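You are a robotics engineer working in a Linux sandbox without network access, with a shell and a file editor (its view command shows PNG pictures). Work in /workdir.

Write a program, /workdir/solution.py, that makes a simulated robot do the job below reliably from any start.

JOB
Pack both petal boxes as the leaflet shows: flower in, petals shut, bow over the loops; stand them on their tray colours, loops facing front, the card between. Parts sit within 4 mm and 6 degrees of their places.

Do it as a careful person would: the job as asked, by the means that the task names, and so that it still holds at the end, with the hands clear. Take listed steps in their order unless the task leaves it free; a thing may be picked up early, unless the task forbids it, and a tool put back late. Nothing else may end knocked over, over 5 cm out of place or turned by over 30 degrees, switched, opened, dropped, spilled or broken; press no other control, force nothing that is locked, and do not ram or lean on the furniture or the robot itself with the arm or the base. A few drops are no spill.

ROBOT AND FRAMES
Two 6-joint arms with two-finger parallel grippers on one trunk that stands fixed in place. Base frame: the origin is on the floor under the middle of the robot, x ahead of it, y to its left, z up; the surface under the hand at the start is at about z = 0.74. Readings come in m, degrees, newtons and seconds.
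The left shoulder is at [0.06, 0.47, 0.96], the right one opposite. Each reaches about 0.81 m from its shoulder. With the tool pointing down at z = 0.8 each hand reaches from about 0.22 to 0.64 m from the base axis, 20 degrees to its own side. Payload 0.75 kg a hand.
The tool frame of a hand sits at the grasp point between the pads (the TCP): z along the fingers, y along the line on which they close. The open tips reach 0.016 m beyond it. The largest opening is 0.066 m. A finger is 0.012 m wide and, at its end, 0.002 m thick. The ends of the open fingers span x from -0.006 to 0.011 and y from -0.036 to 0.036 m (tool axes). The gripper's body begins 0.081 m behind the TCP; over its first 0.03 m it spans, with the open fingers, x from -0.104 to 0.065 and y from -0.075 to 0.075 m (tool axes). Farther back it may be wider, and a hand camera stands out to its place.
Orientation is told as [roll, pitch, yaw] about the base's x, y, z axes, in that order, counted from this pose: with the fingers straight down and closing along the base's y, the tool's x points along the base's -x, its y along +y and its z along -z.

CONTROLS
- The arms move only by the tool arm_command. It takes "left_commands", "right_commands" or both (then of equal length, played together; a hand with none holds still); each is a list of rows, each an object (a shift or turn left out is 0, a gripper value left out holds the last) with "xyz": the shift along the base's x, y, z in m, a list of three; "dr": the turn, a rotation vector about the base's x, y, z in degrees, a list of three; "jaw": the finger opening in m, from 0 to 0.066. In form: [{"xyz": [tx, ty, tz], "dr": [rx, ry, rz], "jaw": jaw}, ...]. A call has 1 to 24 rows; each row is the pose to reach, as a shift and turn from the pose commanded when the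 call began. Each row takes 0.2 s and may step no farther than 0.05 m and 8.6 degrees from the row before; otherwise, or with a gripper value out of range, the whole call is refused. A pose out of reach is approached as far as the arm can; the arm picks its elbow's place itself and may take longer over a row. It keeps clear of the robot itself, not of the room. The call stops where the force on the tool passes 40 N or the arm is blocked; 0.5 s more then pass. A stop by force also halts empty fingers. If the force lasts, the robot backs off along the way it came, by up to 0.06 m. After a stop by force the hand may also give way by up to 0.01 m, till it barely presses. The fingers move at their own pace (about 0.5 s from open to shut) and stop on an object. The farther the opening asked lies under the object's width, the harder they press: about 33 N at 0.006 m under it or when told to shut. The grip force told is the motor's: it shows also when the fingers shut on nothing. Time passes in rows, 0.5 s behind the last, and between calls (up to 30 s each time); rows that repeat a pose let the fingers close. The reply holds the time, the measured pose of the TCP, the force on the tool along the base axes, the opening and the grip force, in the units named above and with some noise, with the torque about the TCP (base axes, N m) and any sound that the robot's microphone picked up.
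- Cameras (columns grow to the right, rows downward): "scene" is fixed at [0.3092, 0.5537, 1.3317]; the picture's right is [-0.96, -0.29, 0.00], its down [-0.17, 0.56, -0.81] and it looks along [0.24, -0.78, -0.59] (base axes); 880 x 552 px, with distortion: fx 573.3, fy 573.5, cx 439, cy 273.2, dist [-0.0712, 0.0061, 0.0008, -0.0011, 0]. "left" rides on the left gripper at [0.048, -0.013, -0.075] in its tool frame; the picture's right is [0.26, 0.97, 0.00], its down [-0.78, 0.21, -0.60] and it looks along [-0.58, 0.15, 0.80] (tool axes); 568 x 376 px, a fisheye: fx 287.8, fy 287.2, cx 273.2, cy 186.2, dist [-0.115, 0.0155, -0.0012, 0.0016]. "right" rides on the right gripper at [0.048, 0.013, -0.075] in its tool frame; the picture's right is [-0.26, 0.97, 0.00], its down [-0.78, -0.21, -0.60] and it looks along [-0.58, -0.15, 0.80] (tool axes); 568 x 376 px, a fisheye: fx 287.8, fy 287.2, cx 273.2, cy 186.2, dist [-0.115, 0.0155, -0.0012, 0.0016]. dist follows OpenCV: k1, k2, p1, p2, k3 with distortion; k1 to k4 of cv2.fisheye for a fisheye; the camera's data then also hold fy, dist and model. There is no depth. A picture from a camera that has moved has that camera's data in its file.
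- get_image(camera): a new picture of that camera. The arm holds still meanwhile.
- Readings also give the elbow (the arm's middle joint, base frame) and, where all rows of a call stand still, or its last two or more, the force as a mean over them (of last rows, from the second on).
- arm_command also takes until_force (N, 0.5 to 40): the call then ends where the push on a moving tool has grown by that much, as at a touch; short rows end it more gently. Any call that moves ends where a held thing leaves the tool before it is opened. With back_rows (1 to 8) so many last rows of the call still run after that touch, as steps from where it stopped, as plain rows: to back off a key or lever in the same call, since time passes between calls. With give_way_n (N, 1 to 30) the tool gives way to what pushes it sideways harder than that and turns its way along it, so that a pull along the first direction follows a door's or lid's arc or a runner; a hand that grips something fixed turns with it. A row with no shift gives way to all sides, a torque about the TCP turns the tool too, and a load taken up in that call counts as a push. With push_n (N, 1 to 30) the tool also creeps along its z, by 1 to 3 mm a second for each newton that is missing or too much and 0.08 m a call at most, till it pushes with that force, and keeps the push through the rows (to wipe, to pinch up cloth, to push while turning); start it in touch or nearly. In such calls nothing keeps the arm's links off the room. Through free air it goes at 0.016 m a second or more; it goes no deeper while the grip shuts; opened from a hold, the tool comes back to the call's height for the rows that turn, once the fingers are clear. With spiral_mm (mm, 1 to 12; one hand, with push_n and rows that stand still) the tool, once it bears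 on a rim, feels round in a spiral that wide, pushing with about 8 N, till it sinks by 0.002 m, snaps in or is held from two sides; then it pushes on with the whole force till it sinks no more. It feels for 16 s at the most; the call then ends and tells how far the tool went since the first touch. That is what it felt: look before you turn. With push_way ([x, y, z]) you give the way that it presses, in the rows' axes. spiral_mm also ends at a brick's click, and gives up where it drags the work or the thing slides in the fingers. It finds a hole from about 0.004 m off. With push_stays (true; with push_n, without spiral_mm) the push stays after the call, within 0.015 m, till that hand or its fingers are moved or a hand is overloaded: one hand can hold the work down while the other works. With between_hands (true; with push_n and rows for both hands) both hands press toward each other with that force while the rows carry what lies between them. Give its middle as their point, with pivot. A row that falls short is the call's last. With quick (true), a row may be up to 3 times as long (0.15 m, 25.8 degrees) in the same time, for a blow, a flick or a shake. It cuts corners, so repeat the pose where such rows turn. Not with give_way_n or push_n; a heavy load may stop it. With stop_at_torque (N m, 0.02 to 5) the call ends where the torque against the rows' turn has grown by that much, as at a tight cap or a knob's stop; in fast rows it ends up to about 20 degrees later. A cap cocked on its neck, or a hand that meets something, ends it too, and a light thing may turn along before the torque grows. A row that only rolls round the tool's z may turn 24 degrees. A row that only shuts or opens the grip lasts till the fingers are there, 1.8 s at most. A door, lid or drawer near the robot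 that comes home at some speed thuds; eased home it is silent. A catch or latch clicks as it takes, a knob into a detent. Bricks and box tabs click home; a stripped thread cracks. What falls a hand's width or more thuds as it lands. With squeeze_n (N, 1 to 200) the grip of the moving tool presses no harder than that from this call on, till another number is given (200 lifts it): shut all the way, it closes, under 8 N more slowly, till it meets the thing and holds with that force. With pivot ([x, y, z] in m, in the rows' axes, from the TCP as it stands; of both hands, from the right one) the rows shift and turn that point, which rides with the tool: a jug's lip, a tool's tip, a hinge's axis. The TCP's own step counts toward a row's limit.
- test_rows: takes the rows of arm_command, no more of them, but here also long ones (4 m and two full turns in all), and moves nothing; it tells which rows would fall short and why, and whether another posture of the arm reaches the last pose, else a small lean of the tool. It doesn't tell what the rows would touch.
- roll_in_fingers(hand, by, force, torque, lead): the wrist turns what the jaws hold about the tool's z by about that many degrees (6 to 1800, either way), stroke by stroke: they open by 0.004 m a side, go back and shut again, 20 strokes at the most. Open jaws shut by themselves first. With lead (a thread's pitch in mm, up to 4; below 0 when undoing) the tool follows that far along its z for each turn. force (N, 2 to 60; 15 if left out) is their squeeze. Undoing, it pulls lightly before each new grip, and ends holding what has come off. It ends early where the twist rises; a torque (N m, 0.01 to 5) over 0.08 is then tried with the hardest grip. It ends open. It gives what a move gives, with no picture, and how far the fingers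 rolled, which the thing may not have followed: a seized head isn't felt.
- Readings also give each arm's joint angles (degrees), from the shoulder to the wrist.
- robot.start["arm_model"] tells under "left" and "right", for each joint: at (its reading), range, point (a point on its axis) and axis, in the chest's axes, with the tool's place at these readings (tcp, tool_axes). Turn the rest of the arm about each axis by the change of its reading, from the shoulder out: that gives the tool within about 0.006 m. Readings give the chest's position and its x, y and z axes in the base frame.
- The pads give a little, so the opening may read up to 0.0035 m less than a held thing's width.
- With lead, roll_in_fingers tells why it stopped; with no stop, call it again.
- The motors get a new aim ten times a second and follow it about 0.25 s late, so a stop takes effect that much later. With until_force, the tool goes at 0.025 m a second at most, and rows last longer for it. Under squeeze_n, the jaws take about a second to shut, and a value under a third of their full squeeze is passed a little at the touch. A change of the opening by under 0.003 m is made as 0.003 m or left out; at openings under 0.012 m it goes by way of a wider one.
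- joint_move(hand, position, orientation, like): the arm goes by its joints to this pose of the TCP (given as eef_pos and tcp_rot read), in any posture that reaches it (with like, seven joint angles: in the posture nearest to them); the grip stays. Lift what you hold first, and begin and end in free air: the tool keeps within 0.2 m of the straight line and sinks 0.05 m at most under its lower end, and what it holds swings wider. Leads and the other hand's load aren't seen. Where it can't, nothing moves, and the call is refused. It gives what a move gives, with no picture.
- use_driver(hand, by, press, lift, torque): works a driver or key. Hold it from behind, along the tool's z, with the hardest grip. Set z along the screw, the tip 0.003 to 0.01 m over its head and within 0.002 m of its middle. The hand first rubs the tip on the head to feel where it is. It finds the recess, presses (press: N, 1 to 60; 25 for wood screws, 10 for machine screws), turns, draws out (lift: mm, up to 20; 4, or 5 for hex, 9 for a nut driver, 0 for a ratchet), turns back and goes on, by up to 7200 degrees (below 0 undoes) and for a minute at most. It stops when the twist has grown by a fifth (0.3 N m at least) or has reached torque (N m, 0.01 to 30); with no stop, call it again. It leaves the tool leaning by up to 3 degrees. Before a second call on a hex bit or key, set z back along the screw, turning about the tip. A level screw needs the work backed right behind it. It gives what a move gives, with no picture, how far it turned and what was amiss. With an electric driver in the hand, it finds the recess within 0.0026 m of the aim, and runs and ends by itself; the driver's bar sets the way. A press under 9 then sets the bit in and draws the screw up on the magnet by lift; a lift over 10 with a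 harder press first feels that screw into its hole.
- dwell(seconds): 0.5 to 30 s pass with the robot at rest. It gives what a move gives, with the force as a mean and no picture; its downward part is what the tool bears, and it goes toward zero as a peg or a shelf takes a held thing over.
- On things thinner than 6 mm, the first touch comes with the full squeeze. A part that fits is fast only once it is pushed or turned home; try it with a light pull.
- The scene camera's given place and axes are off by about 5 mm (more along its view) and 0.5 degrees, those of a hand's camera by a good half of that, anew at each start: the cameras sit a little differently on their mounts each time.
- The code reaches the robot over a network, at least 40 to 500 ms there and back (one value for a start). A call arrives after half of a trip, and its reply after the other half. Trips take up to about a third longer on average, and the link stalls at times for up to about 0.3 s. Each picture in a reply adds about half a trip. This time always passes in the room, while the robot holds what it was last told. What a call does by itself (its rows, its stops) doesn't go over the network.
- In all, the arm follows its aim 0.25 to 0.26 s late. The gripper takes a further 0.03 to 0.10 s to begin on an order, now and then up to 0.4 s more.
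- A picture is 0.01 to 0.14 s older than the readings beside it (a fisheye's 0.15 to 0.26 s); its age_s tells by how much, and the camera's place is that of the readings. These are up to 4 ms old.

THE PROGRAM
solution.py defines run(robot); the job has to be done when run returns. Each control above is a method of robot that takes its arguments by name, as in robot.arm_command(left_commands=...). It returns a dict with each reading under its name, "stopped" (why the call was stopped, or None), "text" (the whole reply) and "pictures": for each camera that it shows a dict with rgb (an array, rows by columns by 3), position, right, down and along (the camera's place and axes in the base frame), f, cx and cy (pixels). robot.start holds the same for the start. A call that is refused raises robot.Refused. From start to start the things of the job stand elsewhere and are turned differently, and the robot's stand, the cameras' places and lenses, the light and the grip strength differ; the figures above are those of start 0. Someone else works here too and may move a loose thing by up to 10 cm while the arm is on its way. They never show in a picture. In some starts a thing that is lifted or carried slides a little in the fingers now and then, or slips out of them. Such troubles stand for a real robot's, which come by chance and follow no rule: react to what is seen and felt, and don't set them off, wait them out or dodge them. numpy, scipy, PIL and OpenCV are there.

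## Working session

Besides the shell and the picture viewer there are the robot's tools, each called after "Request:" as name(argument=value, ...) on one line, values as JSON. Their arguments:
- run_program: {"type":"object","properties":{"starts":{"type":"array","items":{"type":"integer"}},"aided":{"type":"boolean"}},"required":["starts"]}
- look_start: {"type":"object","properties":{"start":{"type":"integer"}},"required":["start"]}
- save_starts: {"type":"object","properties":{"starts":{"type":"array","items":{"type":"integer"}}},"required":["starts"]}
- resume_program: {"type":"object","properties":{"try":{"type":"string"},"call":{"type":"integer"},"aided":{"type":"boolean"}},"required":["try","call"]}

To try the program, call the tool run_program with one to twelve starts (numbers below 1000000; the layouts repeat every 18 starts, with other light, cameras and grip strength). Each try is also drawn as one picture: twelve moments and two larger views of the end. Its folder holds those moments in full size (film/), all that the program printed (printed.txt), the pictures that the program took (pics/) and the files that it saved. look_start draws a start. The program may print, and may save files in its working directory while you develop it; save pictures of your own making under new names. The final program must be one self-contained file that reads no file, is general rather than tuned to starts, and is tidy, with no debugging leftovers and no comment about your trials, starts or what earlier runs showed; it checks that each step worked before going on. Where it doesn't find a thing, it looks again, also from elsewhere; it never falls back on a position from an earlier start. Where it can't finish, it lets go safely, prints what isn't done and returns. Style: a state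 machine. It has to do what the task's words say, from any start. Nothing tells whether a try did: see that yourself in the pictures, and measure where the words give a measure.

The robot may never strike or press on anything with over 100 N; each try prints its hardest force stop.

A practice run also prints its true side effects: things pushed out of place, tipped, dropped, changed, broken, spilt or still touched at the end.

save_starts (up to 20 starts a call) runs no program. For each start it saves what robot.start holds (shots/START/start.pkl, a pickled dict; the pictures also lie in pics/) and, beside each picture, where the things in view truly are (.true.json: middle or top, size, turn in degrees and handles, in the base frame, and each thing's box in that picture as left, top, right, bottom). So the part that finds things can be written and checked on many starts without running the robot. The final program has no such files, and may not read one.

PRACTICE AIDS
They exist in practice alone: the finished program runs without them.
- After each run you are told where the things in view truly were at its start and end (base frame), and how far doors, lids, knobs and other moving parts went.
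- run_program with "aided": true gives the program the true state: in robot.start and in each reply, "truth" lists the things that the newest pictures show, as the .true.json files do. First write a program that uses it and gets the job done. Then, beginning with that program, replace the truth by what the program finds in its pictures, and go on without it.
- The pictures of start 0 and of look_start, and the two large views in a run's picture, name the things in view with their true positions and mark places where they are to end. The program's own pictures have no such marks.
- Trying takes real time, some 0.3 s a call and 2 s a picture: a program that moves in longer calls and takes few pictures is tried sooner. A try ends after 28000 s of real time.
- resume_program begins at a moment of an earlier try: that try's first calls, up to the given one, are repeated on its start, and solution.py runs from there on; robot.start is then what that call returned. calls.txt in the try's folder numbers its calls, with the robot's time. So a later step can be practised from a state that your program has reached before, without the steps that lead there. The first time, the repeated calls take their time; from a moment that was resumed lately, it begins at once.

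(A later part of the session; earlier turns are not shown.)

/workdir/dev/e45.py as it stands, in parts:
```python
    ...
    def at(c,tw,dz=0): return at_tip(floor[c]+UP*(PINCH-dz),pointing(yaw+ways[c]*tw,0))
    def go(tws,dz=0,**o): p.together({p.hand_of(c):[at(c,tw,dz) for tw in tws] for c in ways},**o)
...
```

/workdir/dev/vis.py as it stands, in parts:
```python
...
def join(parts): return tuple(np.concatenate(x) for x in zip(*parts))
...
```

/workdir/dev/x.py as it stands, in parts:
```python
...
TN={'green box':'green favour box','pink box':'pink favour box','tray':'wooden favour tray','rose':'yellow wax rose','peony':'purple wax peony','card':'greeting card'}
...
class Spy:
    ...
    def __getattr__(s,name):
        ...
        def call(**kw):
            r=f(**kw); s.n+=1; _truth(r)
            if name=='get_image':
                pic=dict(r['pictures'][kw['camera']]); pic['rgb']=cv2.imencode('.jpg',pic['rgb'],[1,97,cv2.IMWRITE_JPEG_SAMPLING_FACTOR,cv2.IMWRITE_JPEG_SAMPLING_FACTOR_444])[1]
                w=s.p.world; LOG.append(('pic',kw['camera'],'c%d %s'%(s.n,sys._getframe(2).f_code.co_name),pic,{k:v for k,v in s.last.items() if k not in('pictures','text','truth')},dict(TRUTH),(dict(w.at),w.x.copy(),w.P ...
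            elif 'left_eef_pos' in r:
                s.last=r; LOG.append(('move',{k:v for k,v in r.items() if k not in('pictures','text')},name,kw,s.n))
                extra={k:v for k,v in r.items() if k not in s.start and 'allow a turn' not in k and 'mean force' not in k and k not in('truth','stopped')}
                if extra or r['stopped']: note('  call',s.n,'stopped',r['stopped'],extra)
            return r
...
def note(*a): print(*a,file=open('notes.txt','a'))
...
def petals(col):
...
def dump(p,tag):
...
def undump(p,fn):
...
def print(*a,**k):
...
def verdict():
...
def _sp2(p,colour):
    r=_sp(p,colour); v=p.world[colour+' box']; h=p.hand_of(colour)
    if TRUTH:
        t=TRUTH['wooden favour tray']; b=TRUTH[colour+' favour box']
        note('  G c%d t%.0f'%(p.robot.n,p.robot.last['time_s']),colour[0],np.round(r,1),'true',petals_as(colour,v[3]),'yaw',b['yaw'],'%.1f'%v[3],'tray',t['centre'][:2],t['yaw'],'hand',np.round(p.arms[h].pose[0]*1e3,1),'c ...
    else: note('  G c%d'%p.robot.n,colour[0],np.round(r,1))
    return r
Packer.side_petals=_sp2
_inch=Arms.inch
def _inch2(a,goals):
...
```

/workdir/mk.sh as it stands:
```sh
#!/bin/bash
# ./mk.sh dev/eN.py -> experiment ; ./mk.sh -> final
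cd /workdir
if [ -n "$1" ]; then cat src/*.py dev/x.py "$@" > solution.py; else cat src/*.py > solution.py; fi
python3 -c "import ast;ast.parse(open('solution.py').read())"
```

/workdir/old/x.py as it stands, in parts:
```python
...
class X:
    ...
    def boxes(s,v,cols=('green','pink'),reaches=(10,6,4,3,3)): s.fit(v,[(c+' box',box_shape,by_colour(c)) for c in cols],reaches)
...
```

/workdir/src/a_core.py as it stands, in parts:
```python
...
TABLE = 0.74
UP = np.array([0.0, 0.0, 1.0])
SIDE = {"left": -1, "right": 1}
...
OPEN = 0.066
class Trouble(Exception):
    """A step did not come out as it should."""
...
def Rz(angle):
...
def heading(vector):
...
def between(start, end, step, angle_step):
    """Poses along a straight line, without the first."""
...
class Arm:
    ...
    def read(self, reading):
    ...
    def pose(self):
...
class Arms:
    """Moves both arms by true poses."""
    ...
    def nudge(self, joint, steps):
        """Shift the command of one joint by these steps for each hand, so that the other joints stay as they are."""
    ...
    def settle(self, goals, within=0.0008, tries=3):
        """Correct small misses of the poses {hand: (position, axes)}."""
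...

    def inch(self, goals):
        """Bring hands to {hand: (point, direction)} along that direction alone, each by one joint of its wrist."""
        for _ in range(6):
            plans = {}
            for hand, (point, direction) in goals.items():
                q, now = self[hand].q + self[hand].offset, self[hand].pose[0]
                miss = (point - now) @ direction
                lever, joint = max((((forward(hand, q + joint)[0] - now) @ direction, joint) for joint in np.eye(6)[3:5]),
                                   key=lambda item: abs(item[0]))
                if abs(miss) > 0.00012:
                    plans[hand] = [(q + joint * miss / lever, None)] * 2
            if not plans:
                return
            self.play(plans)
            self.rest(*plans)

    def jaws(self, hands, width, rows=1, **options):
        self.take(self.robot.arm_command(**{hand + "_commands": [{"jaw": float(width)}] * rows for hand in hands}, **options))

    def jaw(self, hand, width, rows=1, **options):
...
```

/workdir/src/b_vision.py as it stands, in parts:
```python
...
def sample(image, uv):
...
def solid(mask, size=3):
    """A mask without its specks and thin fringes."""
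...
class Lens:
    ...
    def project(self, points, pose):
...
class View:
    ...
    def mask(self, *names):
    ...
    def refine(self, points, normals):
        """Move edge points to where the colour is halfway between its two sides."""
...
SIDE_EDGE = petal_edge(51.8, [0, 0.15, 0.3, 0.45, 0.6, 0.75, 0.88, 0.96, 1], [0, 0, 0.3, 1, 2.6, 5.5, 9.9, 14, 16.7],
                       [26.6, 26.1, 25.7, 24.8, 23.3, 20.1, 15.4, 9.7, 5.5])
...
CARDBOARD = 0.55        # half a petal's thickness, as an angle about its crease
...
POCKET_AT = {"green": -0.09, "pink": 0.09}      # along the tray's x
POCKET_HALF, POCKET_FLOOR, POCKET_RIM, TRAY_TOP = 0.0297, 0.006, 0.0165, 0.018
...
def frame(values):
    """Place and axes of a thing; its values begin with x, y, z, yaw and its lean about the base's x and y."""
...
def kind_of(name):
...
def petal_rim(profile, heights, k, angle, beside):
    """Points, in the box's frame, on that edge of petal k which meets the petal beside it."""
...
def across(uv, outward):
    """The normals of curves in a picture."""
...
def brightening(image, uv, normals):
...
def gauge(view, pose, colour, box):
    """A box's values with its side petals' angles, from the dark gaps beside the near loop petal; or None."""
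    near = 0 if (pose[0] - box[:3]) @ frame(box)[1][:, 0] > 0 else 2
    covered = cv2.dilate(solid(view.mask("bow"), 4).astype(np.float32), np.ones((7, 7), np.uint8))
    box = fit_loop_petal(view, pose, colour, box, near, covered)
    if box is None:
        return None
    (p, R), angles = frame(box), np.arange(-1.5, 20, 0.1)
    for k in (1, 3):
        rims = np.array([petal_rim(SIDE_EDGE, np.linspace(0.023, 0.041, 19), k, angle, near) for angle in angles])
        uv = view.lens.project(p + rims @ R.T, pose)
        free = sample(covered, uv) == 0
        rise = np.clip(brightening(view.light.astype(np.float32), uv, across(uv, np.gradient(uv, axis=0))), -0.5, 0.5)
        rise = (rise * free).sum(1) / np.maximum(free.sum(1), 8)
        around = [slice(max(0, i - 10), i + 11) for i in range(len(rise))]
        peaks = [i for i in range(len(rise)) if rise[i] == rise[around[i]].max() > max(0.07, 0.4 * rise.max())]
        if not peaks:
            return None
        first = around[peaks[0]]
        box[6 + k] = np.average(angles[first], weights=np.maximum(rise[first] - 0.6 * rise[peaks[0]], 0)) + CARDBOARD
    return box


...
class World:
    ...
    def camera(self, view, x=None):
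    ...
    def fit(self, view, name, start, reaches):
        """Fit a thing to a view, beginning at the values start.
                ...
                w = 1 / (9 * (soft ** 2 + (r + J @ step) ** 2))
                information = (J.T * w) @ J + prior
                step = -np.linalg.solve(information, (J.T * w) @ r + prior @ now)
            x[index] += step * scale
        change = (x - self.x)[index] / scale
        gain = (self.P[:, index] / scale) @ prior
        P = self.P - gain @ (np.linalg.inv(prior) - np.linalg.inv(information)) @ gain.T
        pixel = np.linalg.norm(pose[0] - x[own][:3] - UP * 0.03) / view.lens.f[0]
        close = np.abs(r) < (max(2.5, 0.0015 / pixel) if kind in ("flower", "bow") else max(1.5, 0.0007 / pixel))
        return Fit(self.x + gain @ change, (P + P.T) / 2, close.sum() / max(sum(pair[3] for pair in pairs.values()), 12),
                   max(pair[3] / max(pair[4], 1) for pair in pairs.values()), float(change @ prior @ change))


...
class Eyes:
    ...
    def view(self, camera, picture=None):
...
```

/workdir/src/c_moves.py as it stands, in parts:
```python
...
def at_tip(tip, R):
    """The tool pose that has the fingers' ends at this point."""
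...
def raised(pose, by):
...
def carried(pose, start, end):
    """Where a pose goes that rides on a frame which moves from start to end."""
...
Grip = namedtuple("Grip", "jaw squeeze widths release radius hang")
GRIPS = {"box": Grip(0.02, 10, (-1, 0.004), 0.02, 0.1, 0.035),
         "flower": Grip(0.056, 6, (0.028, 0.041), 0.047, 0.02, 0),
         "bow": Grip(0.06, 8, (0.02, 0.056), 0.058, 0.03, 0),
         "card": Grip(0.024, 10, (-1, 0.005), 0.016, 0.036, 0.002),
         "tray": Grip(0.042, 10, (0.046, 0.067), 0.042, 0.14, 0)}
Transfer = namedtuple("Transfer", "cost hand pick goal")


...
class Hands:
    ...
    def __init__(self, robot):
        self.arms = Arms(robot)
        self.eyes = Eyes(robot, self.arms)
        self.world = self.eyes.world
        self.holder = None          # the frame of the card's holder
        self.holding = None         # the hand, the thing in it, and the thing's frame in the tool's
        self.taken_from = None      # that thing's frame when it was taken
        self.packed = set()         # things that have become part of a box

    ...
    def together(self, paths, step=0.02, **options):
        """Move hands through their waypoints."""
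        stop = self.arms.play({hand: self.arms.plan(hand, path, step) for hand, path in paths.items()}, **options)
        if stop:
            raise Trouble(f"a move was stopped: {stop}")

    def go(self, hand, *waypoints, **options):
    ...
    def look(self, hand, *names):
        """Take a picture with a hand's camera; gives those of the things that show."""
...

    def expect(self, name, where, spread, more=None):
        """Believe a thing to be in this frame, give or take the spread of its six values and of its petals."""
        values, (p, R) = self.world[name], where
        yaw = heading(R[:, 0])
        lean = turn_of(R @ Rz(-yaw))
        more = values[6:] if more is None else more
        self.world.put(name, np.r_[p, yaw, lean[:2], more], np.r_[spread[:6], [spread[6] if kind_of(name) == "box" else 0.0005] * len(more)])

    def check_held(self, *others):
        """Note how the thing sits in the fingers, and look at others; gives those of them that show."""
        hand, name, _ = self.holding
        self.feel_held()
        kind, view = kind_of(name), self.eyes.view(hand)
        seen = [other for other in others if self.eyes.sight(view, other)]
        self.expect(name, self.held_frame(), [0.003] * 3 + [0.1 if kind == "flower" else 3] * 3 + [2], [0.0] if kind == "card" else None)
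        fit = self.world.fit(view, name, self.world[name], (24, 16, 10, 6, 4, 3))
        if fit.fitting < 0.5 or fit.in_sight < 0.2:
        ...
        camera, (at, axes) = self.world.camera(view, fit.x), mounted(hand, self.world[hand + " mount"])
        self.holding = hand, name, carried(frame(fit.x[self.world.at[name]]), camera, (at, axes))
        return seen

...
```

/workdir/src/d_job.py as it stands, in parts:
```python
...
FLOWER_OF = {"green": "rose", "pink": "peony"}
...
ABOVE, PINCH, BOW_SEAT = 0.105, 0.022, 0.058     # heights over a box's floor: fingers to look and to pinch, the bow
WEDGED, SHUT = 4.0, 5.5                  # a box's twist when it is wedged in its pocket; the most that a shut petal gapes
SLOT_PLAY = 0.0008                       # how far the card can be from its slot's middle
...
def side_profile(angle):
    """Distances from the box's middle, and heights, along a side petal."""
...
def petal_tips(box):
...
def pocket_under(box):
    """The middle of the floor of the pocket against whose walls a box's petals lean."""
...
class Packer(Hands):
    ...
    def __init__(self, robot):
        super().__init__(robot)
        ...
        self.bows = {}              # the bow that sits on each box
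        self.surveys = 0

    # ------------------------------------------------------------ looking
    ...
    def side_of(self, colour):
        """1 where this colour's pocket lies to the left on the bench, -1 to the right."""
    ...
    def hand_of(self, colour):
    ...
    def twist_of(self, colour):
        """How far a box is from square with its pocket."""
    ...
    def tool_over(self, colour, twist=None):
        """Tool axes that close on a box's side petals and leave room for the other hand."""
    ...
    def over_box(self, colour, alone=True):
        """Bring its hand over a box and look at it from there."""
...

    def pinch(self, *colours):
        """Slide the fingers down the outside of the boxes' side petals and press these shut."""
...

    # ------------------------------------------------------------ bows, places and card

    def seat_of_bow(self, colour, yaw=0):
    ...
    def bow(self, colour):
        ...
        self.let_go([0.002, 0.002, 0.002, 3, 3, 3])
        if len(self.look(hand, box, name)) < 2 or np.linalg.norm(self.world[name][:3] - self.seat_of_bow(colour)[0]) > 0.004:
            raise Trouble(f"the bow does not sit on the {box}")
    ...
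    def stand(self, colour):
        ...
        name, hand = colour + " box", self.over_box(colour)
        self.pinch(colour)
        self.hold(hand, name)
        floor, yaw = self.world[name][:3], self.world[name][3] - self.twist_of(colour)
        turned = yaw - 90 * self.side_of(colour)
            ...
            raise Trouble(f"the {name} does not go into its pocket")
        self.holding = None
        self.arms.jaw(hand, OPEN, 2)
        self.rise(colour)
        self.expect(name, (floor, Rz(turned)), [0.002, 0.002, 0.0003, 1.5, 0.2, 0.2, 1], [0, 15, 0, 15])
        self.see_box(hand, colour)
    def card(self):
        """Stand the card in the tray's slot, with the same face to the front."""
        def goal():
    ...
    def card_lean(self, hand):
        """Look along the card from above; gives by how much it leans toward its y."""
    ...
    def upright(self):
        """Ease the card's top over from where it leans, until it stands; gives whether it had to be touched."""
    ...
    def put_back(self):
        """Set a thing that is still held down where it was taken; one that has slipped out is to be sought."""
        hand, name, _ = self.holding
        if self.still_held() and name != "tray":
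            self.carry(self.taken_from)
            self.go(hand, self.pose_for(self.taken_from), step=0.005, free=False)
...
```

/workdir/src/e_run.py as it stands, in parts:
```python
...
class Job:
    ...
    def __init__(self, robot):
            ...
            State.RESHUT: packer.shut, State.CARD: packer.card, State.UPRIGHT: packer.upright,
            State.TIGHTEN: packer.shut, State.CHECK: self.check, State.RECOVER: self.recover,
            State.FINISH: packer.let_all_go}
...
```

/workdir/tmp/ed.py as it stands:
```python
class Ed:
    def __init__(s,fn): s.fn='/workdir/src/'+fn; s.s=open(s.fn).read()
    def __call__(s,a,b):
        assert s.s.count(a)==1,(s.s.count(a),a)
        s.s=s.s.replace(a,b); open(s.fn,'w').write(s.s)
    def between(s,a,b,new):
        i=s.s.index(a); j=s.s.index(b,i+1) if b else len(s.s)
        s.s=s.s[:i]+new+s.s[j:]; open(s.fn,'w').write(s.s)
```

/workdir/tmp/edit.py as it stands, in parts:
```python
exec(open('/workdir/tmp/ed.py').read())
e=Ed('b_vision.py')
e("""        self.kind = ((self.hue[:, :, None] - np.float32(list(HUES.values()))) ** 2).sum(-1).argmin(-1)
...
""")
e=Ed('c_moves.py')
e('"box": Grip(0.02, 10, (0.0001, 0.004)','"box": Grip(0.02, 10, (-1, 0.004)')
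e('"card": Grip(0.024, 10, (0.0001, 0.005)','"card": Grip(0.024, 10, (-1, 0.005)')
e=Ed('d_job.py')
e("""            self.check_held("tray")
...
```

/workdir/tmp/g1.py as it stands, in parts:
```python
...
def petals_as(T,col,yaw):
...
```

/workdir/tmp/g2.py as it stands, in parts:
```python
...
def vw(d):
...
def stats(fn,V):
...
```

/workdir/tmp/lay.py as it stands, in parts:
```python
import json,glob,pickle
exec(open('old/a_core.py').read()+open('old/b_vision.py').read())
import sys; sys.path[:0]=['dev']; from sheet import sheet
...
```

View /workdir/tmp/s.png

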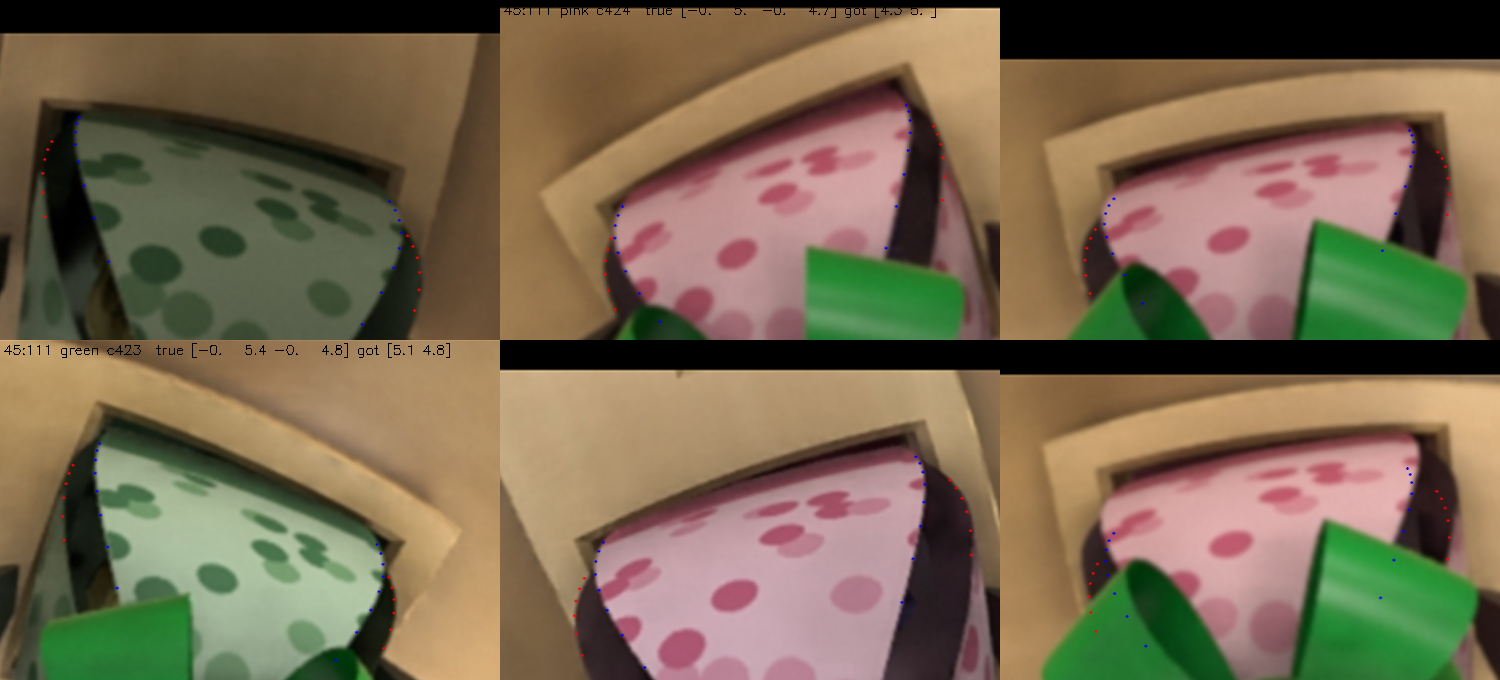

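```bash
cd /workdir; cat > tmp/g4.py <<'E'
exec(open('/workdir/tmp/g2.py').read().split("if __name__")[0])
V=[vw(d) for d in D]
_fl=fit_loop_petal; C={}
def fit_loop_petal(view,*a):
    if id(view) not in C: C[id(view)]=_fl(view,*a)
    return None if C[id(view)] is None else C[id(view)].copy()
def mk(lo=2.0,h=(0.023,0.041),cb=CARDBOARD,mode='refine'):
  def gauge2(view, pose, colour, box):
    near = 0 if (pose[0] - box[:3]) @ frame(box)[1][:, 0] > 0 else 2
    covered = cv2.dilate(solid(view.mask("bow"), 4).astype(np.float32), np.ones((7, 7), np.uint8))
    box = fit_loop_petal(view, pose, colour, box, near, covered)
    if box is None:
        return None
    (p, R), angles = frame(box), np.arange(lo, 20, 0.1)
    for k in (1, 3):
        rims = np.array([petal_rim(SIDE_EDGE, np.linspace(*h, 19), k, angle, near) for angle in angles])
        uv = view.lens.project(p + rims @ R.T, pose)
        free, moving = sample(covered, uv) == 0, np.gradient(uv, angles, axis=0); n=across(uv,moving)
        each = np.clip(brightening(view.light.astype(np.float32), uv, n), -0.5, 0.5)*free
        rise = each.sum(1) / np.maximum(free.sum(1), 8)
        peaks = [i for i in range(1,len(rise)) if rise[i] == rise[max(0, i - 10):i + 11].max() > max(0.07, 0.4 * rise.max())]
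        if not peaks:
            return None
        i=peaks[0]; a=angles[i]
        if mode=='refine':
            edge=view.refine(view.refine(uv[i],n[i]),n[i]); off=((edge-uv[i])*n[i]).sum(1); lever=(moving[i]*n[i]).sum(1); w=np.maximum(each[i],0)**2*lever
            a+=(w@off)/(w@lever)
        box[6 + k] = a + cb
    return box
  return gauge2
for kw in (dict(mode='none'),dict()):
    print(kw); stats(mk(**kw),V)
E
time python3 tmp/g4.py | awk '$5>2 || /{/' | cut -c1-130
```

```text
{'mode': 'none'}
('108', 'g', 0, 1) 14 nan 0 mean [ 0.02 -0.12] sd [0.23 0.74] min [-0.25 -1.55] max [0.45 0.85]
('108', 'p', 0, 1) 14 nan 0 mean [-0.29 -0.29] sd [0.33 0.18] min [-0.55 -0.55] max [0.55 0.05]
('109', 'g', 0, -1) 9 nan 0 mean [-0.52  0.77] sd [0.18 0.1 ] min [-0.95  0.55] max [-0.25  0.95]
('109', 'g', 0, 1) 10 nan 0 mean [ 0.43 -0.96] sd [0.95 2.56] min [-0.35 -7.65] max [2.55 0.65]
('109', 'p', 0, -1) 9 nan 0 mean [-0.36 -0.33] sd [0.19 0.21] min [-0.75 -0.45] max [-0.15  0.25]
('109', 'p', 0, 1) 10 nan 0 mean [-0.42 -0.27] sd [0.18 0.27] min [-0.65 -0.65] max [0.05 0.15]
('110', 'g', 0, -1) 3 nan 0 mean [0.08 0.12] sd [0.45 0.21] min [-0.55 -0.15] max [0.45 0.35]
('110', 'g', 0, 1) 17 nan 0 mean [0.24 0.09] sd [0.22 1.76] min [-0.15 -3.05] max [0.75 5.05]
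('110', 'p', 0, -1) 3 nan 0 mean [-0.12  0.15] sd [0.12 0.08] min [-0.25  0.05] max [0.05 0.25]
('110', 'p', 0, 1) 17 nan 0 mean [-0.09  0.07] sd [0.37 0.12] min [-0.45 -0.15] max [0.75 0.25]
('111', 'g', 0, 1) 10 nan 0 mean [0.  0.1] sd [0.15 0.36] min [-0.25 -0.25] max [0.25 0.95]
('111', 'g', 1, -1) 23 nan 0 mean [-0.07  0.13] sd [0.14 0.41] min [-0.35 -0.25] max [0.25 1.35]
('111', 'g', 1, 1) 31 nan 0 mean [-0.38 -0.05] sd [0.27 0.52] min [-0.65 -0.55] max [0.75 2.65]
('111', 'p', 0, 1) 10 nan 0 mean [-0.41 -0.64] sd [0.36 0.11] min [-0.95 -0.75] max [ 0.35 -0.45]
('111', 'p', 1, -1) 23 nan 4 mean [ 0.06 -0.24] sd [1.33 0.36] min [-0.85 -0.55] max [3.85 0.65]
('111', 'p', 1, 1) 31 nan 0 mean [-0.7   0.09] sd [0.31 0.51] min [-1.15 -0.95] max [0.55 0.65]
{}
('108', 'g', 0, 1) 14 nan 0 mean [0.19 0.18] sd [0.19 0.29] min [-0.04 -0.36] max [0.56 0.59]
('108', 'p', 0, 1) 14 nan 0 mean [0.11 0.14] sd [0.07 0.12] min [-0.05 -0.03] max [0.21 0.39]
('109', 'g', 0, -1) 9 nan 0 mean [-0.41  0.95] sd [0.08 0.08] min [-0.54  0.81] max [-0.26  1.09]
('109', 'g', 0, 1) 10 nan 0 mean [ 0.61 -0.93] sd [0.8  2.59] min [-0.01 -7.7 ] max [2.62 0.58]
('109', 'p', 0, -1) 9 nan 0 mean [-0.15  0.3 ] sd [0.16 0.07] min [-0.44  0.22] max [0.08 0.44]
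('109', 'p', 0, 1) 10 nan 0 mean [0.19 0.07] sd [0.12 0.09] min [ 0.01 -0.1 ] max [0.44 0.2 ]
('110', 'g', 0, -1) 3 nan 0 mean [0.2  0.09] sd [0.29 0.17] min [-0.19 -0.15] max [0.49 0.27]
('110', 'g', 0, 1) 17 nan 0 mean [0.39 0.38] sd [0.2  1.86] min [ 0.17 -3.04] max [0.91 5.53]
('110', 'p', 0, -1) 3 nan 0 mean [0.44 0.32] sd [0.11 0.12] min [0.34 0.17] max [0.6  0.47]
('110', 'p', 0, 1) 17 nan 0 mean [0.24 0.44] sd [0.18 0.11] min [-0.32  0.24] max [0.44 0.59]
('111', 'g', 0, 1) 10 nan 0 mean [0.1  0.36] sd [0.09 0.13] min [-0.02  0.22] max [0.22 0.61]
('111', 'g', 1, -1) 23 nan 0 mean [0.71 0.32] sd [0.36 0.49] min [-0.29 -0.3 ] max [0.96 1.44]
('111', 'g', 1, 1) 31 nan 0 mean [0.48 0.25] sd [0.1  0.39] min [0.21 0.02] max [0.82 2.27]
('111', 'p', 0, 1) 10 nan 0 mean [-0.1  -0.15] sd [0.09 0.1 ] min [-0.23 -0.25] max [0.01 0.08]
('111', 'p', 1, -1) 23 nan 4 mean [0.44 0.32] sd [1.2  0.34] min [-0.45 -0.32] max [3.92 1.11]
('111', 'p', 1, 1) 31 nan 0 mean [-0.16  0.17] sd [0.14 0.14] min [-0.33 -0.23] max [0.21 0.35]
real	0m37.942s
user	0m36.329s
sys	0m1.759s
```

```bash
cd /workdir; cat > tmp/g5.py <<'E'
exec(open('/workdir/tmp/g4.py').read().split("for kw in")[0].replace("view.refine(view.refine(uv[i],n[i]),n[i])","view.refine(uv[i],n[i])"))
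T=np.array([d['true'][[1,3]] for d in D]); R={}
for nm,fn in (('old',gauge),('none',mk(mode='none')),('r1',mk()),('r1 hi',mk(h=(0.026,0.044)))):
    R[nm]=np.array([(lambda b:np.full(2,99.) if b is None else b[[7,9]])(fn(v,d['pose'],d['col'],d['box'].copy())) for d,v in zip(D,V)])
for nm,r in R.items():
    ok=(T.max(1)<7)&(r[:,0]<99); e=(r-T)[ok]; em=(r.max(1)-T.max(1))[ok]
    print(nm,ok.sum(),'err pct',np.percentile(e,[0,2,10,50,90,98,100]),'max err pct',np.percentile(em,[0,2,10,50,90,98,100]))
    for th in (5.4,5.5,5.6,5.7):
        acc=(r.max(1)<=th)&(r.sum(1)>9); print('   th',th,'acc',acc.sum(),'of true<=th',(T.max(1)<=th).sum(),'worst true',np.sort(T.max(1)[acc])[-4:])
r=R['r1']
for d,a,t in zip(D,r,T):
    if np.abs(a-t).max()>0.9: print(d['run'],d['tag'][:5],d['col'],d['true'],a)
E
time python3 tmp/g5.py | cut -c1-170
```

```text
old 188 err pct [-6.83 -1.45 -0.6  -0.11  0.33  0.8   1.31] max err pct [-2.84 -0.84 -0.48 -0.08  0.3   0.85  1.31]
   th 5.4 acc 62 of true<=th 59 worst true [5.9 5.9 6.  6.3]
   th 5.5 acc 69 of true<=th 68 worst true [5.9 5.9 6.  6.3]
   th 5.6 acc 79 of true<=th 75 worst true [6.  6.  6.3 6.3]
   th 5.7 acc 89 of true<=th 92 worst true [6.  6.  6.3 6.3]
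none 188 err pct [-3.05 -0.95 -0.7  -0.25  0.45  0.8   3.75] max err pct [-1.25 -0.88 -0.55 -0.2   0.35  0.75  1.35]
   th 5.4 acc 60 of true<=th 59 worst true [5.9 6.  6.3 6.3]
   th 5.5 acc 72 of true<=th 68 worst true [6.  6.  6.3 6.3]
   th 5.6 acc 82 of true<=th 75 worst true [6.1 6.2 6.3 6.3]
   th 5.7 acc 89 of true<=th 92 worst true [6.2 6.3 6.3 6.4]
r1 188 err pct [-3.06 -0.48 -0.37  0.12  0.52  0.91  3.82] max err pct [-0.63 -0.39 -0.23  0.16  0.55  0.95  1.41]
   th 5.4 acc 34 of true<=th 59 worst true [5.5 5.5 5.7 5.7]
   th 5.5 acc 41 of true<=th 68 worst true [5.5 5.7 5.7 5.8]
   th 5.6 acc 53 of true<=th 75 worst true [5.7 5.8 5.9 5.9]
   th 5.7 acc 71 of true<=th 92 worst true [5.9 5.9 6.  6.3]
r1 hi 188 err pct [-3.59 -0.51 -0.4   0.06  0.46  0.79  3.82] max err pct [-1.38 -0.44 -0.3   0.1   0.5   0.79  3.43]
   th 5.4 acc 35 of true<=th 59 worst true [5.5 5.7 5.7 5.8]
   th 5.5 acc 48 of true<=th 68 worst true [5.7 5.8 5.9 6. ]
   th 5.6 acc 59 of true<=th 75 worst true [5.9 5.9 6.  6.3]
   th 5.7 acc 70 of true<=th 92 worst true [5.9 5.9 6.  6.3]
43:109 c153  green [2.4 1.5 7.1 5.2] [2.41 4.85]
43:109 c172  green [4.4 2.  9.5 8.3] [3.5 4.4]
43:109 c191  green [ 6.3  2.  11.5 10.9] [4.61 3.18]
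43:109 c227  green [0.4 3.4 0.6 7.2] [3.   8.24]
43:109 c236  green [0.4 4.8 0.6 5.7] [4.33 6.73]
43:109 c268  green [0.5 5.6 0.4 4.8] [5.12 5.75]
43:109 c287  green [0.4 5.1 0.4 5.2] [4.64 6.17]
43:109 c315  green [0.3 3.4 0.6 7.2] [3.12 8.15]
43:110 c302  green [0.5 3.4 0.4 7.1] [ 3.76 10.6 ]
43:110 c321  green [0.4 5.9 2.3 6.3] [6.62 3.24]
43:110 c330  green [1.1 6.5 3.  7. ] [ 7.39 12.31]
43:110 c353  green [ 4.3 10.   4.6  8.2] [10.32  5.54]
45:111 c512  pink [-0.   6.9 -0.   5.3] [99. 99.]
45:111 c520  pink [-0.   6.2 -0.   6.1] [6.14 7.  ]
45:111 c528  pink [-0.   6.  -0.   6.3] [6.03 7.25]
45:111 c535  pink [-0.   6.5 -0.   5.8] [99. 99.]
45:111 c541  green [-0.   4.2 -0.   6. ] [4.98 7.41]
45:111 c542  pink [-0.   5.6 -0.   5.5] [99. 99.]
45:111 c548  green [-0.   4.3 -0.   6. ] [5.15 7.31]
45:111 c549  pink [-0.   4.4 -0.   5.4] [99. 99.]
46:111 c457  pink [-0.   3.  -0.   6.9] [6.82 6.96]
46:111 c466  pink [-0.   2.4 -0.   7.6] [6.31 7.74]
46:111 c474  green [-0.   8.5 -0.   2.4] [8.76 4.78]
real	1m0.609s
user	0m58.995s
sys	0m1.764s
```

```bash
cd /workdir; cp -r src tmp/src_0815; cat > tmp/p1.py <<'E'
exec(open('/workdir/tmp/ed.py').read())
e=Ed('a_core.py')
e.between("    def inch(self","    def jaws(self","")
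e=Ed('b_vision.py')
e.between("    (p, R), angles = frame(box), np.arange(-1.5","    return box\n\n\n# ------",'''    (p, R), angles = frame(box), np.arange(1.5, 20, 0.1)
    for k in (1, 3):
        rims = np.array([petal_rim(SIDE_EDGE, np.linspace(0.023, 0.041, 19), k, angle, near) for angle in angles])
        uv = view.lens.project(p + rims @ R.T, pose)
        free, motion = sample(covered, uv) == 0, np.gradient(uv, angles, axis=0)
        n = across(uv, motion)
        rises = np.clip(brightening(view.light.astype(np.float32), uv, n), -0.5, 0.5) * free
        rise = rises.sum(1) / np.maximum(free.sum(1), 8)
        peaks = [i for i in range(1, len(rise)) if rise[i] == rise[max(0, i - 10):i + 11].max() > max(0.07, 0.4 * rise.max())]
        if not peaks:
            return None
        i = peaks[0]
        off, lever = ((view.refine(uv[i], n[i]) - uv[i]) * n[i]).sum(1), (motion[i] * n[i]).sum(1)
        weight = np.maximum(rises[i], 0) ** 2 * lever
        box[6 + k] = angles[i] + (weight @ off) / (weight @ lever) + CARDBOARD
''')
e('''if kind in ("flower", "bow") else max(1.5''','''if kind in ("flower", "bow", "card") else max(1.5''')
e=Ed('d_job.py')
e("WEDGED, SHUT = 4.0, 5.5                  # a box's twist when it is wedged in its pocket; the most that a shut petal gapes",
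  "WEDGED, PLAY = 4.0, 9.7                  # a box's twist when it is wedged in its pocket; what both side petals then gape together\nNEARLY_SHUT, SHUT = 7.5, 5.65            # the most that a side petal may gape during the work, and at its end")
e.between("    def pinch(self","    # ------------------------------------------------------------ bows",'''    def straddle(self, *colours):
        """Slide the fingers down the outside of the boxes' side petals."""
        radii, heights = side_profile(9)
        paths, goals = {}, {}
        for colour in colours:
            box, hand, R = self.world[colour + " box"], self.hand_of(colour), self.tool_over(colour)
            tips, floor = petal_tips(box), pocket_under(box)
            between_tips = box[:3] + Rz(box[3]) @ [0, (tips[0] - tips[1]) / 2, 0]
            narrowest = OPEN if colour in self.wedged else 0.055
            paths[hand] = [at_tip(between_tips + UP * z, R) for z in (0.09, 0.078, 0.066, 0.066, 0.052)] + [
                (*at_tip(floor + UP * z, R), np.clip(2 * np.interp(z, heights, radii) + 0.003, narrowest, OPEN))
                for z in np.arange(0.052, PINCH, -0.004)]
            goals[hand] = at_tip(floor + UP * PINCH, R)
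            self.expect(colour + " box", (floor, Rz(box[3])), [0.001] * 3 + [1] * 4, [0] * 4)
        self.together(paths, free=False, squeeze_n=5)
        self.together({hand: [goal, goal] for hand, goal in goals.items()})
        self.arms.settle(goals)

    def pinch(self, *colours):
        """Press the side petals shut."""
        hands, grip = [self.hand_of(colour) for colour in colours], GRIPS["shut box"]
        self.wedged -= set(colours)
        self.arms.jaws(hands, 0, squeeze_n=grip.squeeze)
        for hand in hands:
            if not grip.widths[0] < self.arms[hand].width < grip.widths[1]:
                self.arms.jaws(hands, OPEN, 2)
                raise Trouble(f"the {hand} hand's grip on its box is {self.arms[hand].width * 1000:.0f} mm wide")

    def rise(self, *colours):
        """Draw the open fingers up from round the boxes."""
        self.together({self.hand_of(colour): [raised(self.arms[self.hand_of(colour)].pose, z) for z in np.linspace(0, ABOVE - PINCH, 7)]
                       for colour in colours}, squeeze_n=200)

    def twist(self, angles, **options):
        """Turn both hands about their boxes, against each other so that the tray stays, to these angles from square."""
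        self.together({self.hand_of(colour): [at_tip(self.world[colour + " box"][:3] + UP * PINCH,
                                                     self.tool_over(colour, angle * self.side_of(colour))) for angle in angles]
                       for colour in POCKET_AT}, **options)

    def wedge(self, squeeze, back):
        """Twist the pinched boxes until their pockets' walls keep all petals shut, and ease the fingers off."""
        self.twist((WEDGED, 7, 10, 10), free=False, squeeze_n=squeeze)
        self.arms.nudge(5, {hand: [-back] * 2 for hand in SIDE})
        self.arms.jaws(SIDE, 0, 2, squeeze_n=1.5)
        self.arms.jaws(SIDE, OPEN, 2)
        self.wedged = set(POCKET_AT)
        for colour in POCKET_AT:
            box = self.world[colour + " box"]
            self.expect(colour + " box", (box[:3], Rz(box[3] + WEDGED * self.side_of(colour) - self.twist_of(colour))), [0.001] * 3 + [1] * 4)

    def side_petals(self, colour):
        """Measure the side petals' angles of a box that stands between its hand's fingers."""
        name, view = colour + " box", self.eyes.view(self.hand_of(colour))
        box = gauge(view, self.world.camera(view), colour, self.world[name])
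        if box is None or box[7] + box[9] < PLAY - 1:
            return np.full(2, np.inf)
        self.expect(name, (np.r_[box[:2], TABLE + POCKET_FLOOR], Rz(box[3])), [0.001, 0.001, 0.0003, 1, 0.2, 0.2, 1], box[6:])
        return box[[7, 9]]

    def gape(self):
        """The widest angle of a side petal; the boxes also tell where the tray has crept."""
        widest = max(self.side_petals(colour).max() for colour in POCKET_AT)
        green, pink = (pocket_under(self.world[colour + " box"]) for colour in POCKET_AT)
        self.expect("tray", (np.r_[(green + pink)[:2] / 2, TABLE], Rz(heading(pink - green))), [0.002, 0.002, 0.0003, 1, 0.2, 0.2])
        return widest

    def shut(self, limit=NEARLY_SHUT):
        """Press the side petals shut, then the loop petals; again and again until none gapes by more than the limit."""
        for colour in sorted(POCKET_AT, key=lambda colour: abs(self.arms[self.hand_of(colour)].pose[0][1])):
            self.over_box(colour, alone=False)
        self.straddle(*POCKET_AT)
        widest = self.gape() if len(self.wedged) == 2 else np.inf
        for squeeze, back in ((20, 3), (20, 3), (10, 0), (20, 3), (10, 0), (20, 3)):
            if widest <= limit:
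                break
            if self.wedged:
                self.twist([WEDGED] * 3)
            self.pinch(*POCKET_AT)
            self.wedge(squeeze, back)
            widest = self.gape()
        self.rise(*POCKET_AT)
        if widest > limit:
            raise Trouble("the petals do not stay shut")

    def tighten(self):
        self.shut(SHUT)

''')
e("        self.surveys = 0\n","        self.wedged = set()         # the boxes whose pockets keep them shut\n        self.surveys = 0\n")
e('''        self.pinch(colour)
        self.hold(hand, name)''','''        self.straddle(colour)
        self.pinch(colour)
        self.hold(hand, name, GRIPS["shut box"])''')
e('''        if len(self.look(hand, box, name)) < 2 or np.linalg.norm(self.world[name][:3] - self.seat_of_bow(colour)[0]) > 0.004:''',
  '''        if name not in self.look(hand, box, name) or np.linalg.norm(self.world[name][:3] - self.seat_of_bow(colour)[0]) > 0.005:''')
e=Ed('c_moves.py')
e('''         "flower": Grip(''','''         "shut box": Grip(OPEN, 6, (0.049, 0.058), OPEN, 0.04, 0),
         "flower": Grip(''')
e('''Transfer = namedtuple("Transfer", "cost hand pick goal")''','''Transfer = namedtuple("Transfer", "cost hand pick goal")
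Held = namedtuple("Held", "hand name grip inside")      # inside: the thing's frame in the tool's''')
e('''        self.holding = None         # the hand, the thing in it, and the thing's frame in the tool's
        self.taken_from = None      # that thing's frame when it was taken
''','''        self.holding = None
        self.taken_from = None      # the held thing's frame when it was taken
        self.slipped = False        # whether the robot has felt it leave the fingers
''')
e('''        if stop:
            raise Trouble(f"a move was stopped''','''        if stop:
            self.slipped |= "left the tool" in stop
            raise Trouble(f"a move was stopped''')
e.between("        self.hold(hand, name)\n","    def expect(self",'''        self.hold(hand, name, grip)

    def hold(self, hand, name, grip):
        """Note how a thing sits between the fingers."""
        self.taken_from, self.slipped = frame(self.world[name]), False
        self.holding = Held(hand, name, grip, carried(self.taken_from, self.arms[hand].pose, (np.zeros(3), np.eye(3))))

    def still_held(self):
        """The fingers' width tells it, but not for thin card."""
        least = self.holding.grip.widths[0]
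        return self.arms[self.holding.hand].width > least if least > 0 else not self.slipped

    def feel_held(self):
        if not self.still_held():
            raise Trouble(f"the {self.holding.name} has slipped out of the fingers")

    def held_frame(self):
        return carried(self.holding.inside, (np.zeros(3), np.eye(3)), self.arms[self.holding.hand].pose)

    def pose_for(self, goal):
        """The tool pose that puts the held thing into this frame."""
        return carried((np.zeros(3), np.eye(3)), self.holding.inside, goal)

''')
e('''        hand, name, _ = self.holding
        self.feel_held()''','''        hand, name = self.holding[:2]
        self.feel_held()''')
e("self.holding = hand, name, carried(frame(fit.x[self.world.at[name]]), camera, (at, axes))","self.holding = self.holding._replace(inside=carried(frame(fit.x[self.world.at[name]]), camera, (at, axes)))")
e('''        hand, name, _ = self.holding
        route =''','''        hand, name = self.holding[:2]
        route =''')
e('''        hand, name, _ = self.holding
        kind, where = kind_of(name), self.held_frame()
        self.arms.jaw(hand, GRIPS[kind].release)''','''        hand, name, grip, _ = self.holding
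        kind, where = kind_of(name), self.held_frame()
        self.arms.jaw(hand, grip.release)''')
e=Ed('d_job.py')
e("hand, name, _ = self.holding","hand, name = self.holding[:2]")
e=Ed('e_run.py')
e("State.TIGHTEN: packer.shut","State.TIGHTEN: packer.tighten")
s=open('/workdir/dev/x.py').read(); i=s.index('_inch=Arms.inch'); s=s[:i]
s=s.replace("s.p.holding)))","s.p.holding and tuple(s.p.holding[:2])+(tuple(s.p.holding[2]),s.p.holding[3]))))")
s=s.replace("'card',TRUTH.get('greeting card',{}).get('tilt'))","'card',TRUTH.get('greeting card',{}).get('tilt'),'fl',np.round(np.subtract(TRUTH[TN[FLOWER_OF[colour]]]['centre'],b['centre'])[:2]*1e3))")
open('/workdir/dev/x.py','w').write(s)
E
python3 tmp/p1.py; grep -n "def roll" -A3 tmp/src_0815/d_job.py; grep -n "self.arms.rest\|\.nudge\|over_floor\|both_over" src/*.py; awk '/STAND pink -> RESHUT/{f=1} f' runs/043_start111/notes.txt | grep -E '^(  G|==|!!|  c[0-9]+ . card)' | cut -c1-150 | sed 's/tray.*hand//' | head -50
```

```text
349:    def roll(self, ways, angle):
350-        """Turn the hands on the boxes {colour: way} about their own axes."""
351-        self.arms.nudge(5, {self.hand_of(colour): [self.side_of(colour) * way * angle] * 2 for colour, way in ways.items()})
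352-
src/d_job.py:363:        self.arms.nudge(5, {hand: [-back] * 2 for hand in SIDE})
== call 388 t 656 real 2076 STAND pink -> RESHUT
  G c402 t676 g [-0.8  5.3] true [-0.0, 5.8, -0.0, 5.4] yaw -176.0 -175.8  [334.5  91.3 784.9] card 0
  G c403 t676 p [4.6 4.6] true [-0.0, 4.8, -0.0, 5.2] yaw 176.0 175.6  [335.2 -92.9 783.6] card 0
== call 404 t 680 real 2134 RESHUT  -> CARD
  c407 r card: fit 63 sight 100 sur 1 [ 511.6 -324.3  748.2   83.     0.     0.     0. ] true [ 512 -321  773] yaw -96.0 tilt 0.0 
  c407 r card: fit 63 sight 100 sur 1 [ 511.6 -324.3  748.2   83.     0.     0.     0. ] true [ 512 -321  773] yaw -96.0 tilt 0.0 
  c407 r card: fit 63 sight 100 sur 1 [ 511.6 -324.3  748.2   83.     0.     0.     0. ] true [ 512 -321  773] yaw -96.0 tilt 0.0 
  c407 r card: fit 63 sight 100 sur 1 [ 511.6 -324.3  748.2   83.     0.     0.     0. ] true [ 512 -321  773] yaw -96.0 tilt 0.0 
  c414 r card: fit 67 sight 61 sur 1 [345.6   2.  783.   89.9  -0.7  -1.    0. ] true [345   3 806] yaw -90.0 tilt 0.0 
== call 421 t 715 real 2203 CARD  -> UPRIGHT
  c424 r card: fit 100 sight 96 sur 1 [331.3  -1.1 746.1 -89.5  -0.7   8.9   0. ] true [335   1 771] yaw -90.0 tilt 9.0 
  c424 r card: fit 88 sight 98 sur 2 [332.3  -1.1 746.1 -89.5  -1.1   7.3   0. ] true [335   1 771] yaw -90.0 tilt 9.0 
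  c424 r card: fit 54 sight 82 sur 2 [333.3  -0.9 746.  -89.4  -2.1   2.    0. ] true [335   1 771] yaw -90.0 tilt 9.0 
  c424 r card: fit 38 sight 80 sur 1 [334.   -1.  746.  -89.8   0.8  -2.2   0. ] true [335   1 771] yaw -90.0 tilt 9.0 
  c424 r card: fit 26 sight 81 sur 1 [334.5  -0.9 746.1 -89.7   0.5  -7.8   0. ] true [335   1 771] yaw -90.0 tilt 9.0 
  c429 r card: fit 73 sight 100 sur 5 [329.6  -1.1 746.  -90.   -1.9   2.9   0. ] true [331   1 771] yaw -90.0 tilt 2.0 
  c429 r card: fit 90 sight 100 sur 3 [330.1  -0.9 746.  -90.2  -1.3   2.3   0. ] true [331   1 771] yaw -90.0 tilt 2.0 
  c429 r card: fit 100 sight 100 sur 1 [332.   -0.5 746.  -89.9   0.   -1.8   0. ] true [331   1 771] yaw -90.0 tilt 2.0 
  c429 r card: fit 98 sight 100 sur 1 [332.5  -0.4 746.  -89.9   0.1  -2.1   0. ] true [331   1 771] yaw -90.0 tilt 2.0 
  c429 r card: fit 95 sight 100 sur 4 [333.   -0.4 746.1 -89.9  -0.   -2.5   0. ] true [331   1 771] yaw -90.0 tilt 2.0 
== call 429 t 732 real 2234 UPRIGHT  -> TIGHTEN
  G c442 t756 g [-0.7  6.2] true [-0.0, 6.1, -0.0, 6.4] yaw -177.0 -176.1  [335.8  91.8 784.1] card 9
  G c443 t756 p [6.2 5.7] true [-0.0, 6.5, -0.0, 6.2] yaw 177.0 175.8  [337.8 -92.  784.8] card 9
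  G c453 t768 g [12.2  3. ] true [-0.0, 11.5, -0.0, 2.8] yaw -177.0 -176.9  [335.7  92.2 784.5] card 9
  G c454 t768 p [3.7 6.8] true [-0.0, 3.4, -0.0, 7.2] yaw 176.0 175.3  [336.7 -91.8 785.9] card 9
  G c470 t791 g [3.5 6.6] true [-0.0, 3.7, -0.0, 6.4] yaw 176.0 175.4  [338.7  90.2 786.1] card 9
  G c471 t791 p [5.5 5.1] true [-0.0, 5.7, -0.0, 5.6] yaw -177.0 -176.7  [337.8 -90.7 785.8] card 9
  G c489 t812 g [2.8 6.9] true [-0.0, 3.0, -0.0, 6.8] yaw 176.0 175.3  [338.8  90.4 787.1] card 9
  G c490 t812 p [3.9 6.4] true [-0.0, 3.2, -0.0, 6.6] yaw -176.0 -176.4  [338.7 -91.8 787.7] card 9
  G c498 t822 g [4.3 5.5] true [-0.0, 4.6, -0.0, 5.3] yaw 176.0 175.0  [339.   90.5 787.9] card 9
  G c499 t822 p [4.6 4.6] true [-0.0, 4.7, -0.0, 5.1] yaw -176.0 -176.6  [339.1 -91.1 788.7] card 9
== call 500 t 826 real 2419 TIGHTEN  -> CHECK
  c503 r card: fit 100 sight 100 sur 1 [331.4  -1.1 746.2 -90.2  -0.5   9.2   0. ] true [335   1 771] yaw -90.0 tilt 9.0 
  c503 r card: fit 82 sight 100 sur 2 [332.5  -1.1 746.1 -90.2  -0.7   7.    0. ] true [335   1 771] yaw -90.0 tilt 9.0 
  c503 r card: fit 56 sight 100 sur 1 [333.   -0.9 746.  -90.2  -2.8   1.1   0. ] true [335   1 771] yaw -90.0 tilt 9.0 
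  c503 r card: fit 34 sight 83 sur 1 [334.1  -0.9 746.  -90.2   0.4  -2.3   0. ] true [335   1 771] yaw -90.0 tilt 9.0 
  c503 r card: fit 29 sight 80 sur 0 [334.8  -0.9 746.1 -90.2   0.3  -7.8   0. ] true [335   1 771] yaw -90.0 tilt 9.0 
  c508 r card: fit 85 sight 75 sur 5 [329.9  -1.9 746.1 -90.6  -0.2   2.9   0. ] true [331   1 771] yaw -90.0 tilt 3.0 
  c508 r card: fit 94 sight 81 sur 3 [330.6  -1.6 746.  -91.2   0.6   1.7   0. ] true [331   1 771] yaw -90.0 tilt 3.0 
  c508 r card: fit 98 sight 82 sur 1 [332.4  -0.8 746.  -90.7  -0.4  -2.1   0. ] true [331   1 771] yaw -90.0 tilt 3.0 
  c508 r card: fit 98 sight 80 sur 1 [332.9  -0.7 746.  -90.6   0.5  -2.6   0. ] true [331   1 771] yaw -90.0 tilt 3.0 
  c508 r card: fit 96 sight 82 sur 4 [333.4  -0.7 746.1 -90.6   0.6  -3.    0. ] true [331   1 771] yaw -90.0 tilt 3.0 
!! CHECK: the card had leant over
== call 508 t 843 real 2448 CHECK  -> RECOVER
== call 512 t 852 real 2462 RECOVER  -> SURVEY
== call 513 t 852 real 2465 SURVEY  -> CLEAR
== call 513 t 852 real 2465 CLEAR  -> TIGHTEN
  G c526 t875 g [4.6 5.4] true [-0.0, 4.6, -0.0, 5.4] yaw -176.0 -175.8  [336.6  91.9 783.6] card 9
  G c527 t875 p [4.7 4.5] true [-0.0, 5.0, -0.0, 5.2] yaw 176.0 175.5  [336.6 -91.8 784.2] card 9
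== call 528 t 878 real 2521 TIGHTEN  -> CHECK
```

```bash
cd /workdir; cat > tmp/p2.py <<'E'
exec(open('/workdir/tmp/ed.py').read())
e=Ed('d_job.py')
e('''            raise Trouble("the card does not go into its slot")
''','''            raise Trouble("the card does not go into its slot")
        p, R = goal()
        self.go(hand, *[self.pose_for((p, Rz(4) @ R))] * 2, free=False)     # its ends then touch both walls, which keep it upright
        self.arms.jaw(hand, 0, 2, squeeze_n=1.5)
''')
E
python3 tmp/p2.py
cat > dev/e48.py <<'E'
def st(p):
    o=[]
    for c in POCKET_AT:
        a=petals_as(c,p.world[c+' box'][3]); b=TRUTH[c+' favour box']; o.append('%s %s y%d'%(c[0],' '.join('?' if v is None else '%.1f'%v for v in a),b['yaw']))
    t=TRUTH['wooden favour tray']; k=TRUTH['greeting card']; return ' | '.join(o)+' | T %d %d %d | card %s y%s t%s'%(t['centre'][0]*1e3,t['centre'][1]*1e3,t['yaw'],k['centre'],k['yaw'],k['tilt'])
def main(p):
    undump(p,'/workdir/runs/043_start111/s388.pkl'); p.wedged=set()
    def mark(s): p.eyes.view('scene'); note('##',s,'t%.0f'%p.robot.last['time_s'],st(p))
    p.tighten(); mark('tight'); dump(p,'tight')
    p.card(); mark('card')
    note('lean',p.card_lean(p.hand_of('pink'))); mark('looked')
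    p.shut(9); mark('gauged')
    for rnd in range(2):
        for colour in sorted(POCKET_AT, key=lambda colour: abs(p.arms[p.hand_of(colour)].pose[0][1])): p.over_box(colour, alone=False)
        p.straddle(*POCKET_AT); p.gape()
        for sq,back in ((20,3),(20,3),(20,3),(10,0)) if rnd==0 else ((6,0),(6,0),(10,0),(20,3)):
            p.twist([WEDGED]*3); p.pinch(*POCKET_AT); p.wedge(sq,back); p.gape(); mark('cycle %d %d'%(sq,back))
        p.rise(*POCKET_AT)
        if rnd==0: note('upright',p.upright()); mark('upright')
    note(verdict())
E
./mk.sh dev/e48.py
```

```text
(no output)
```

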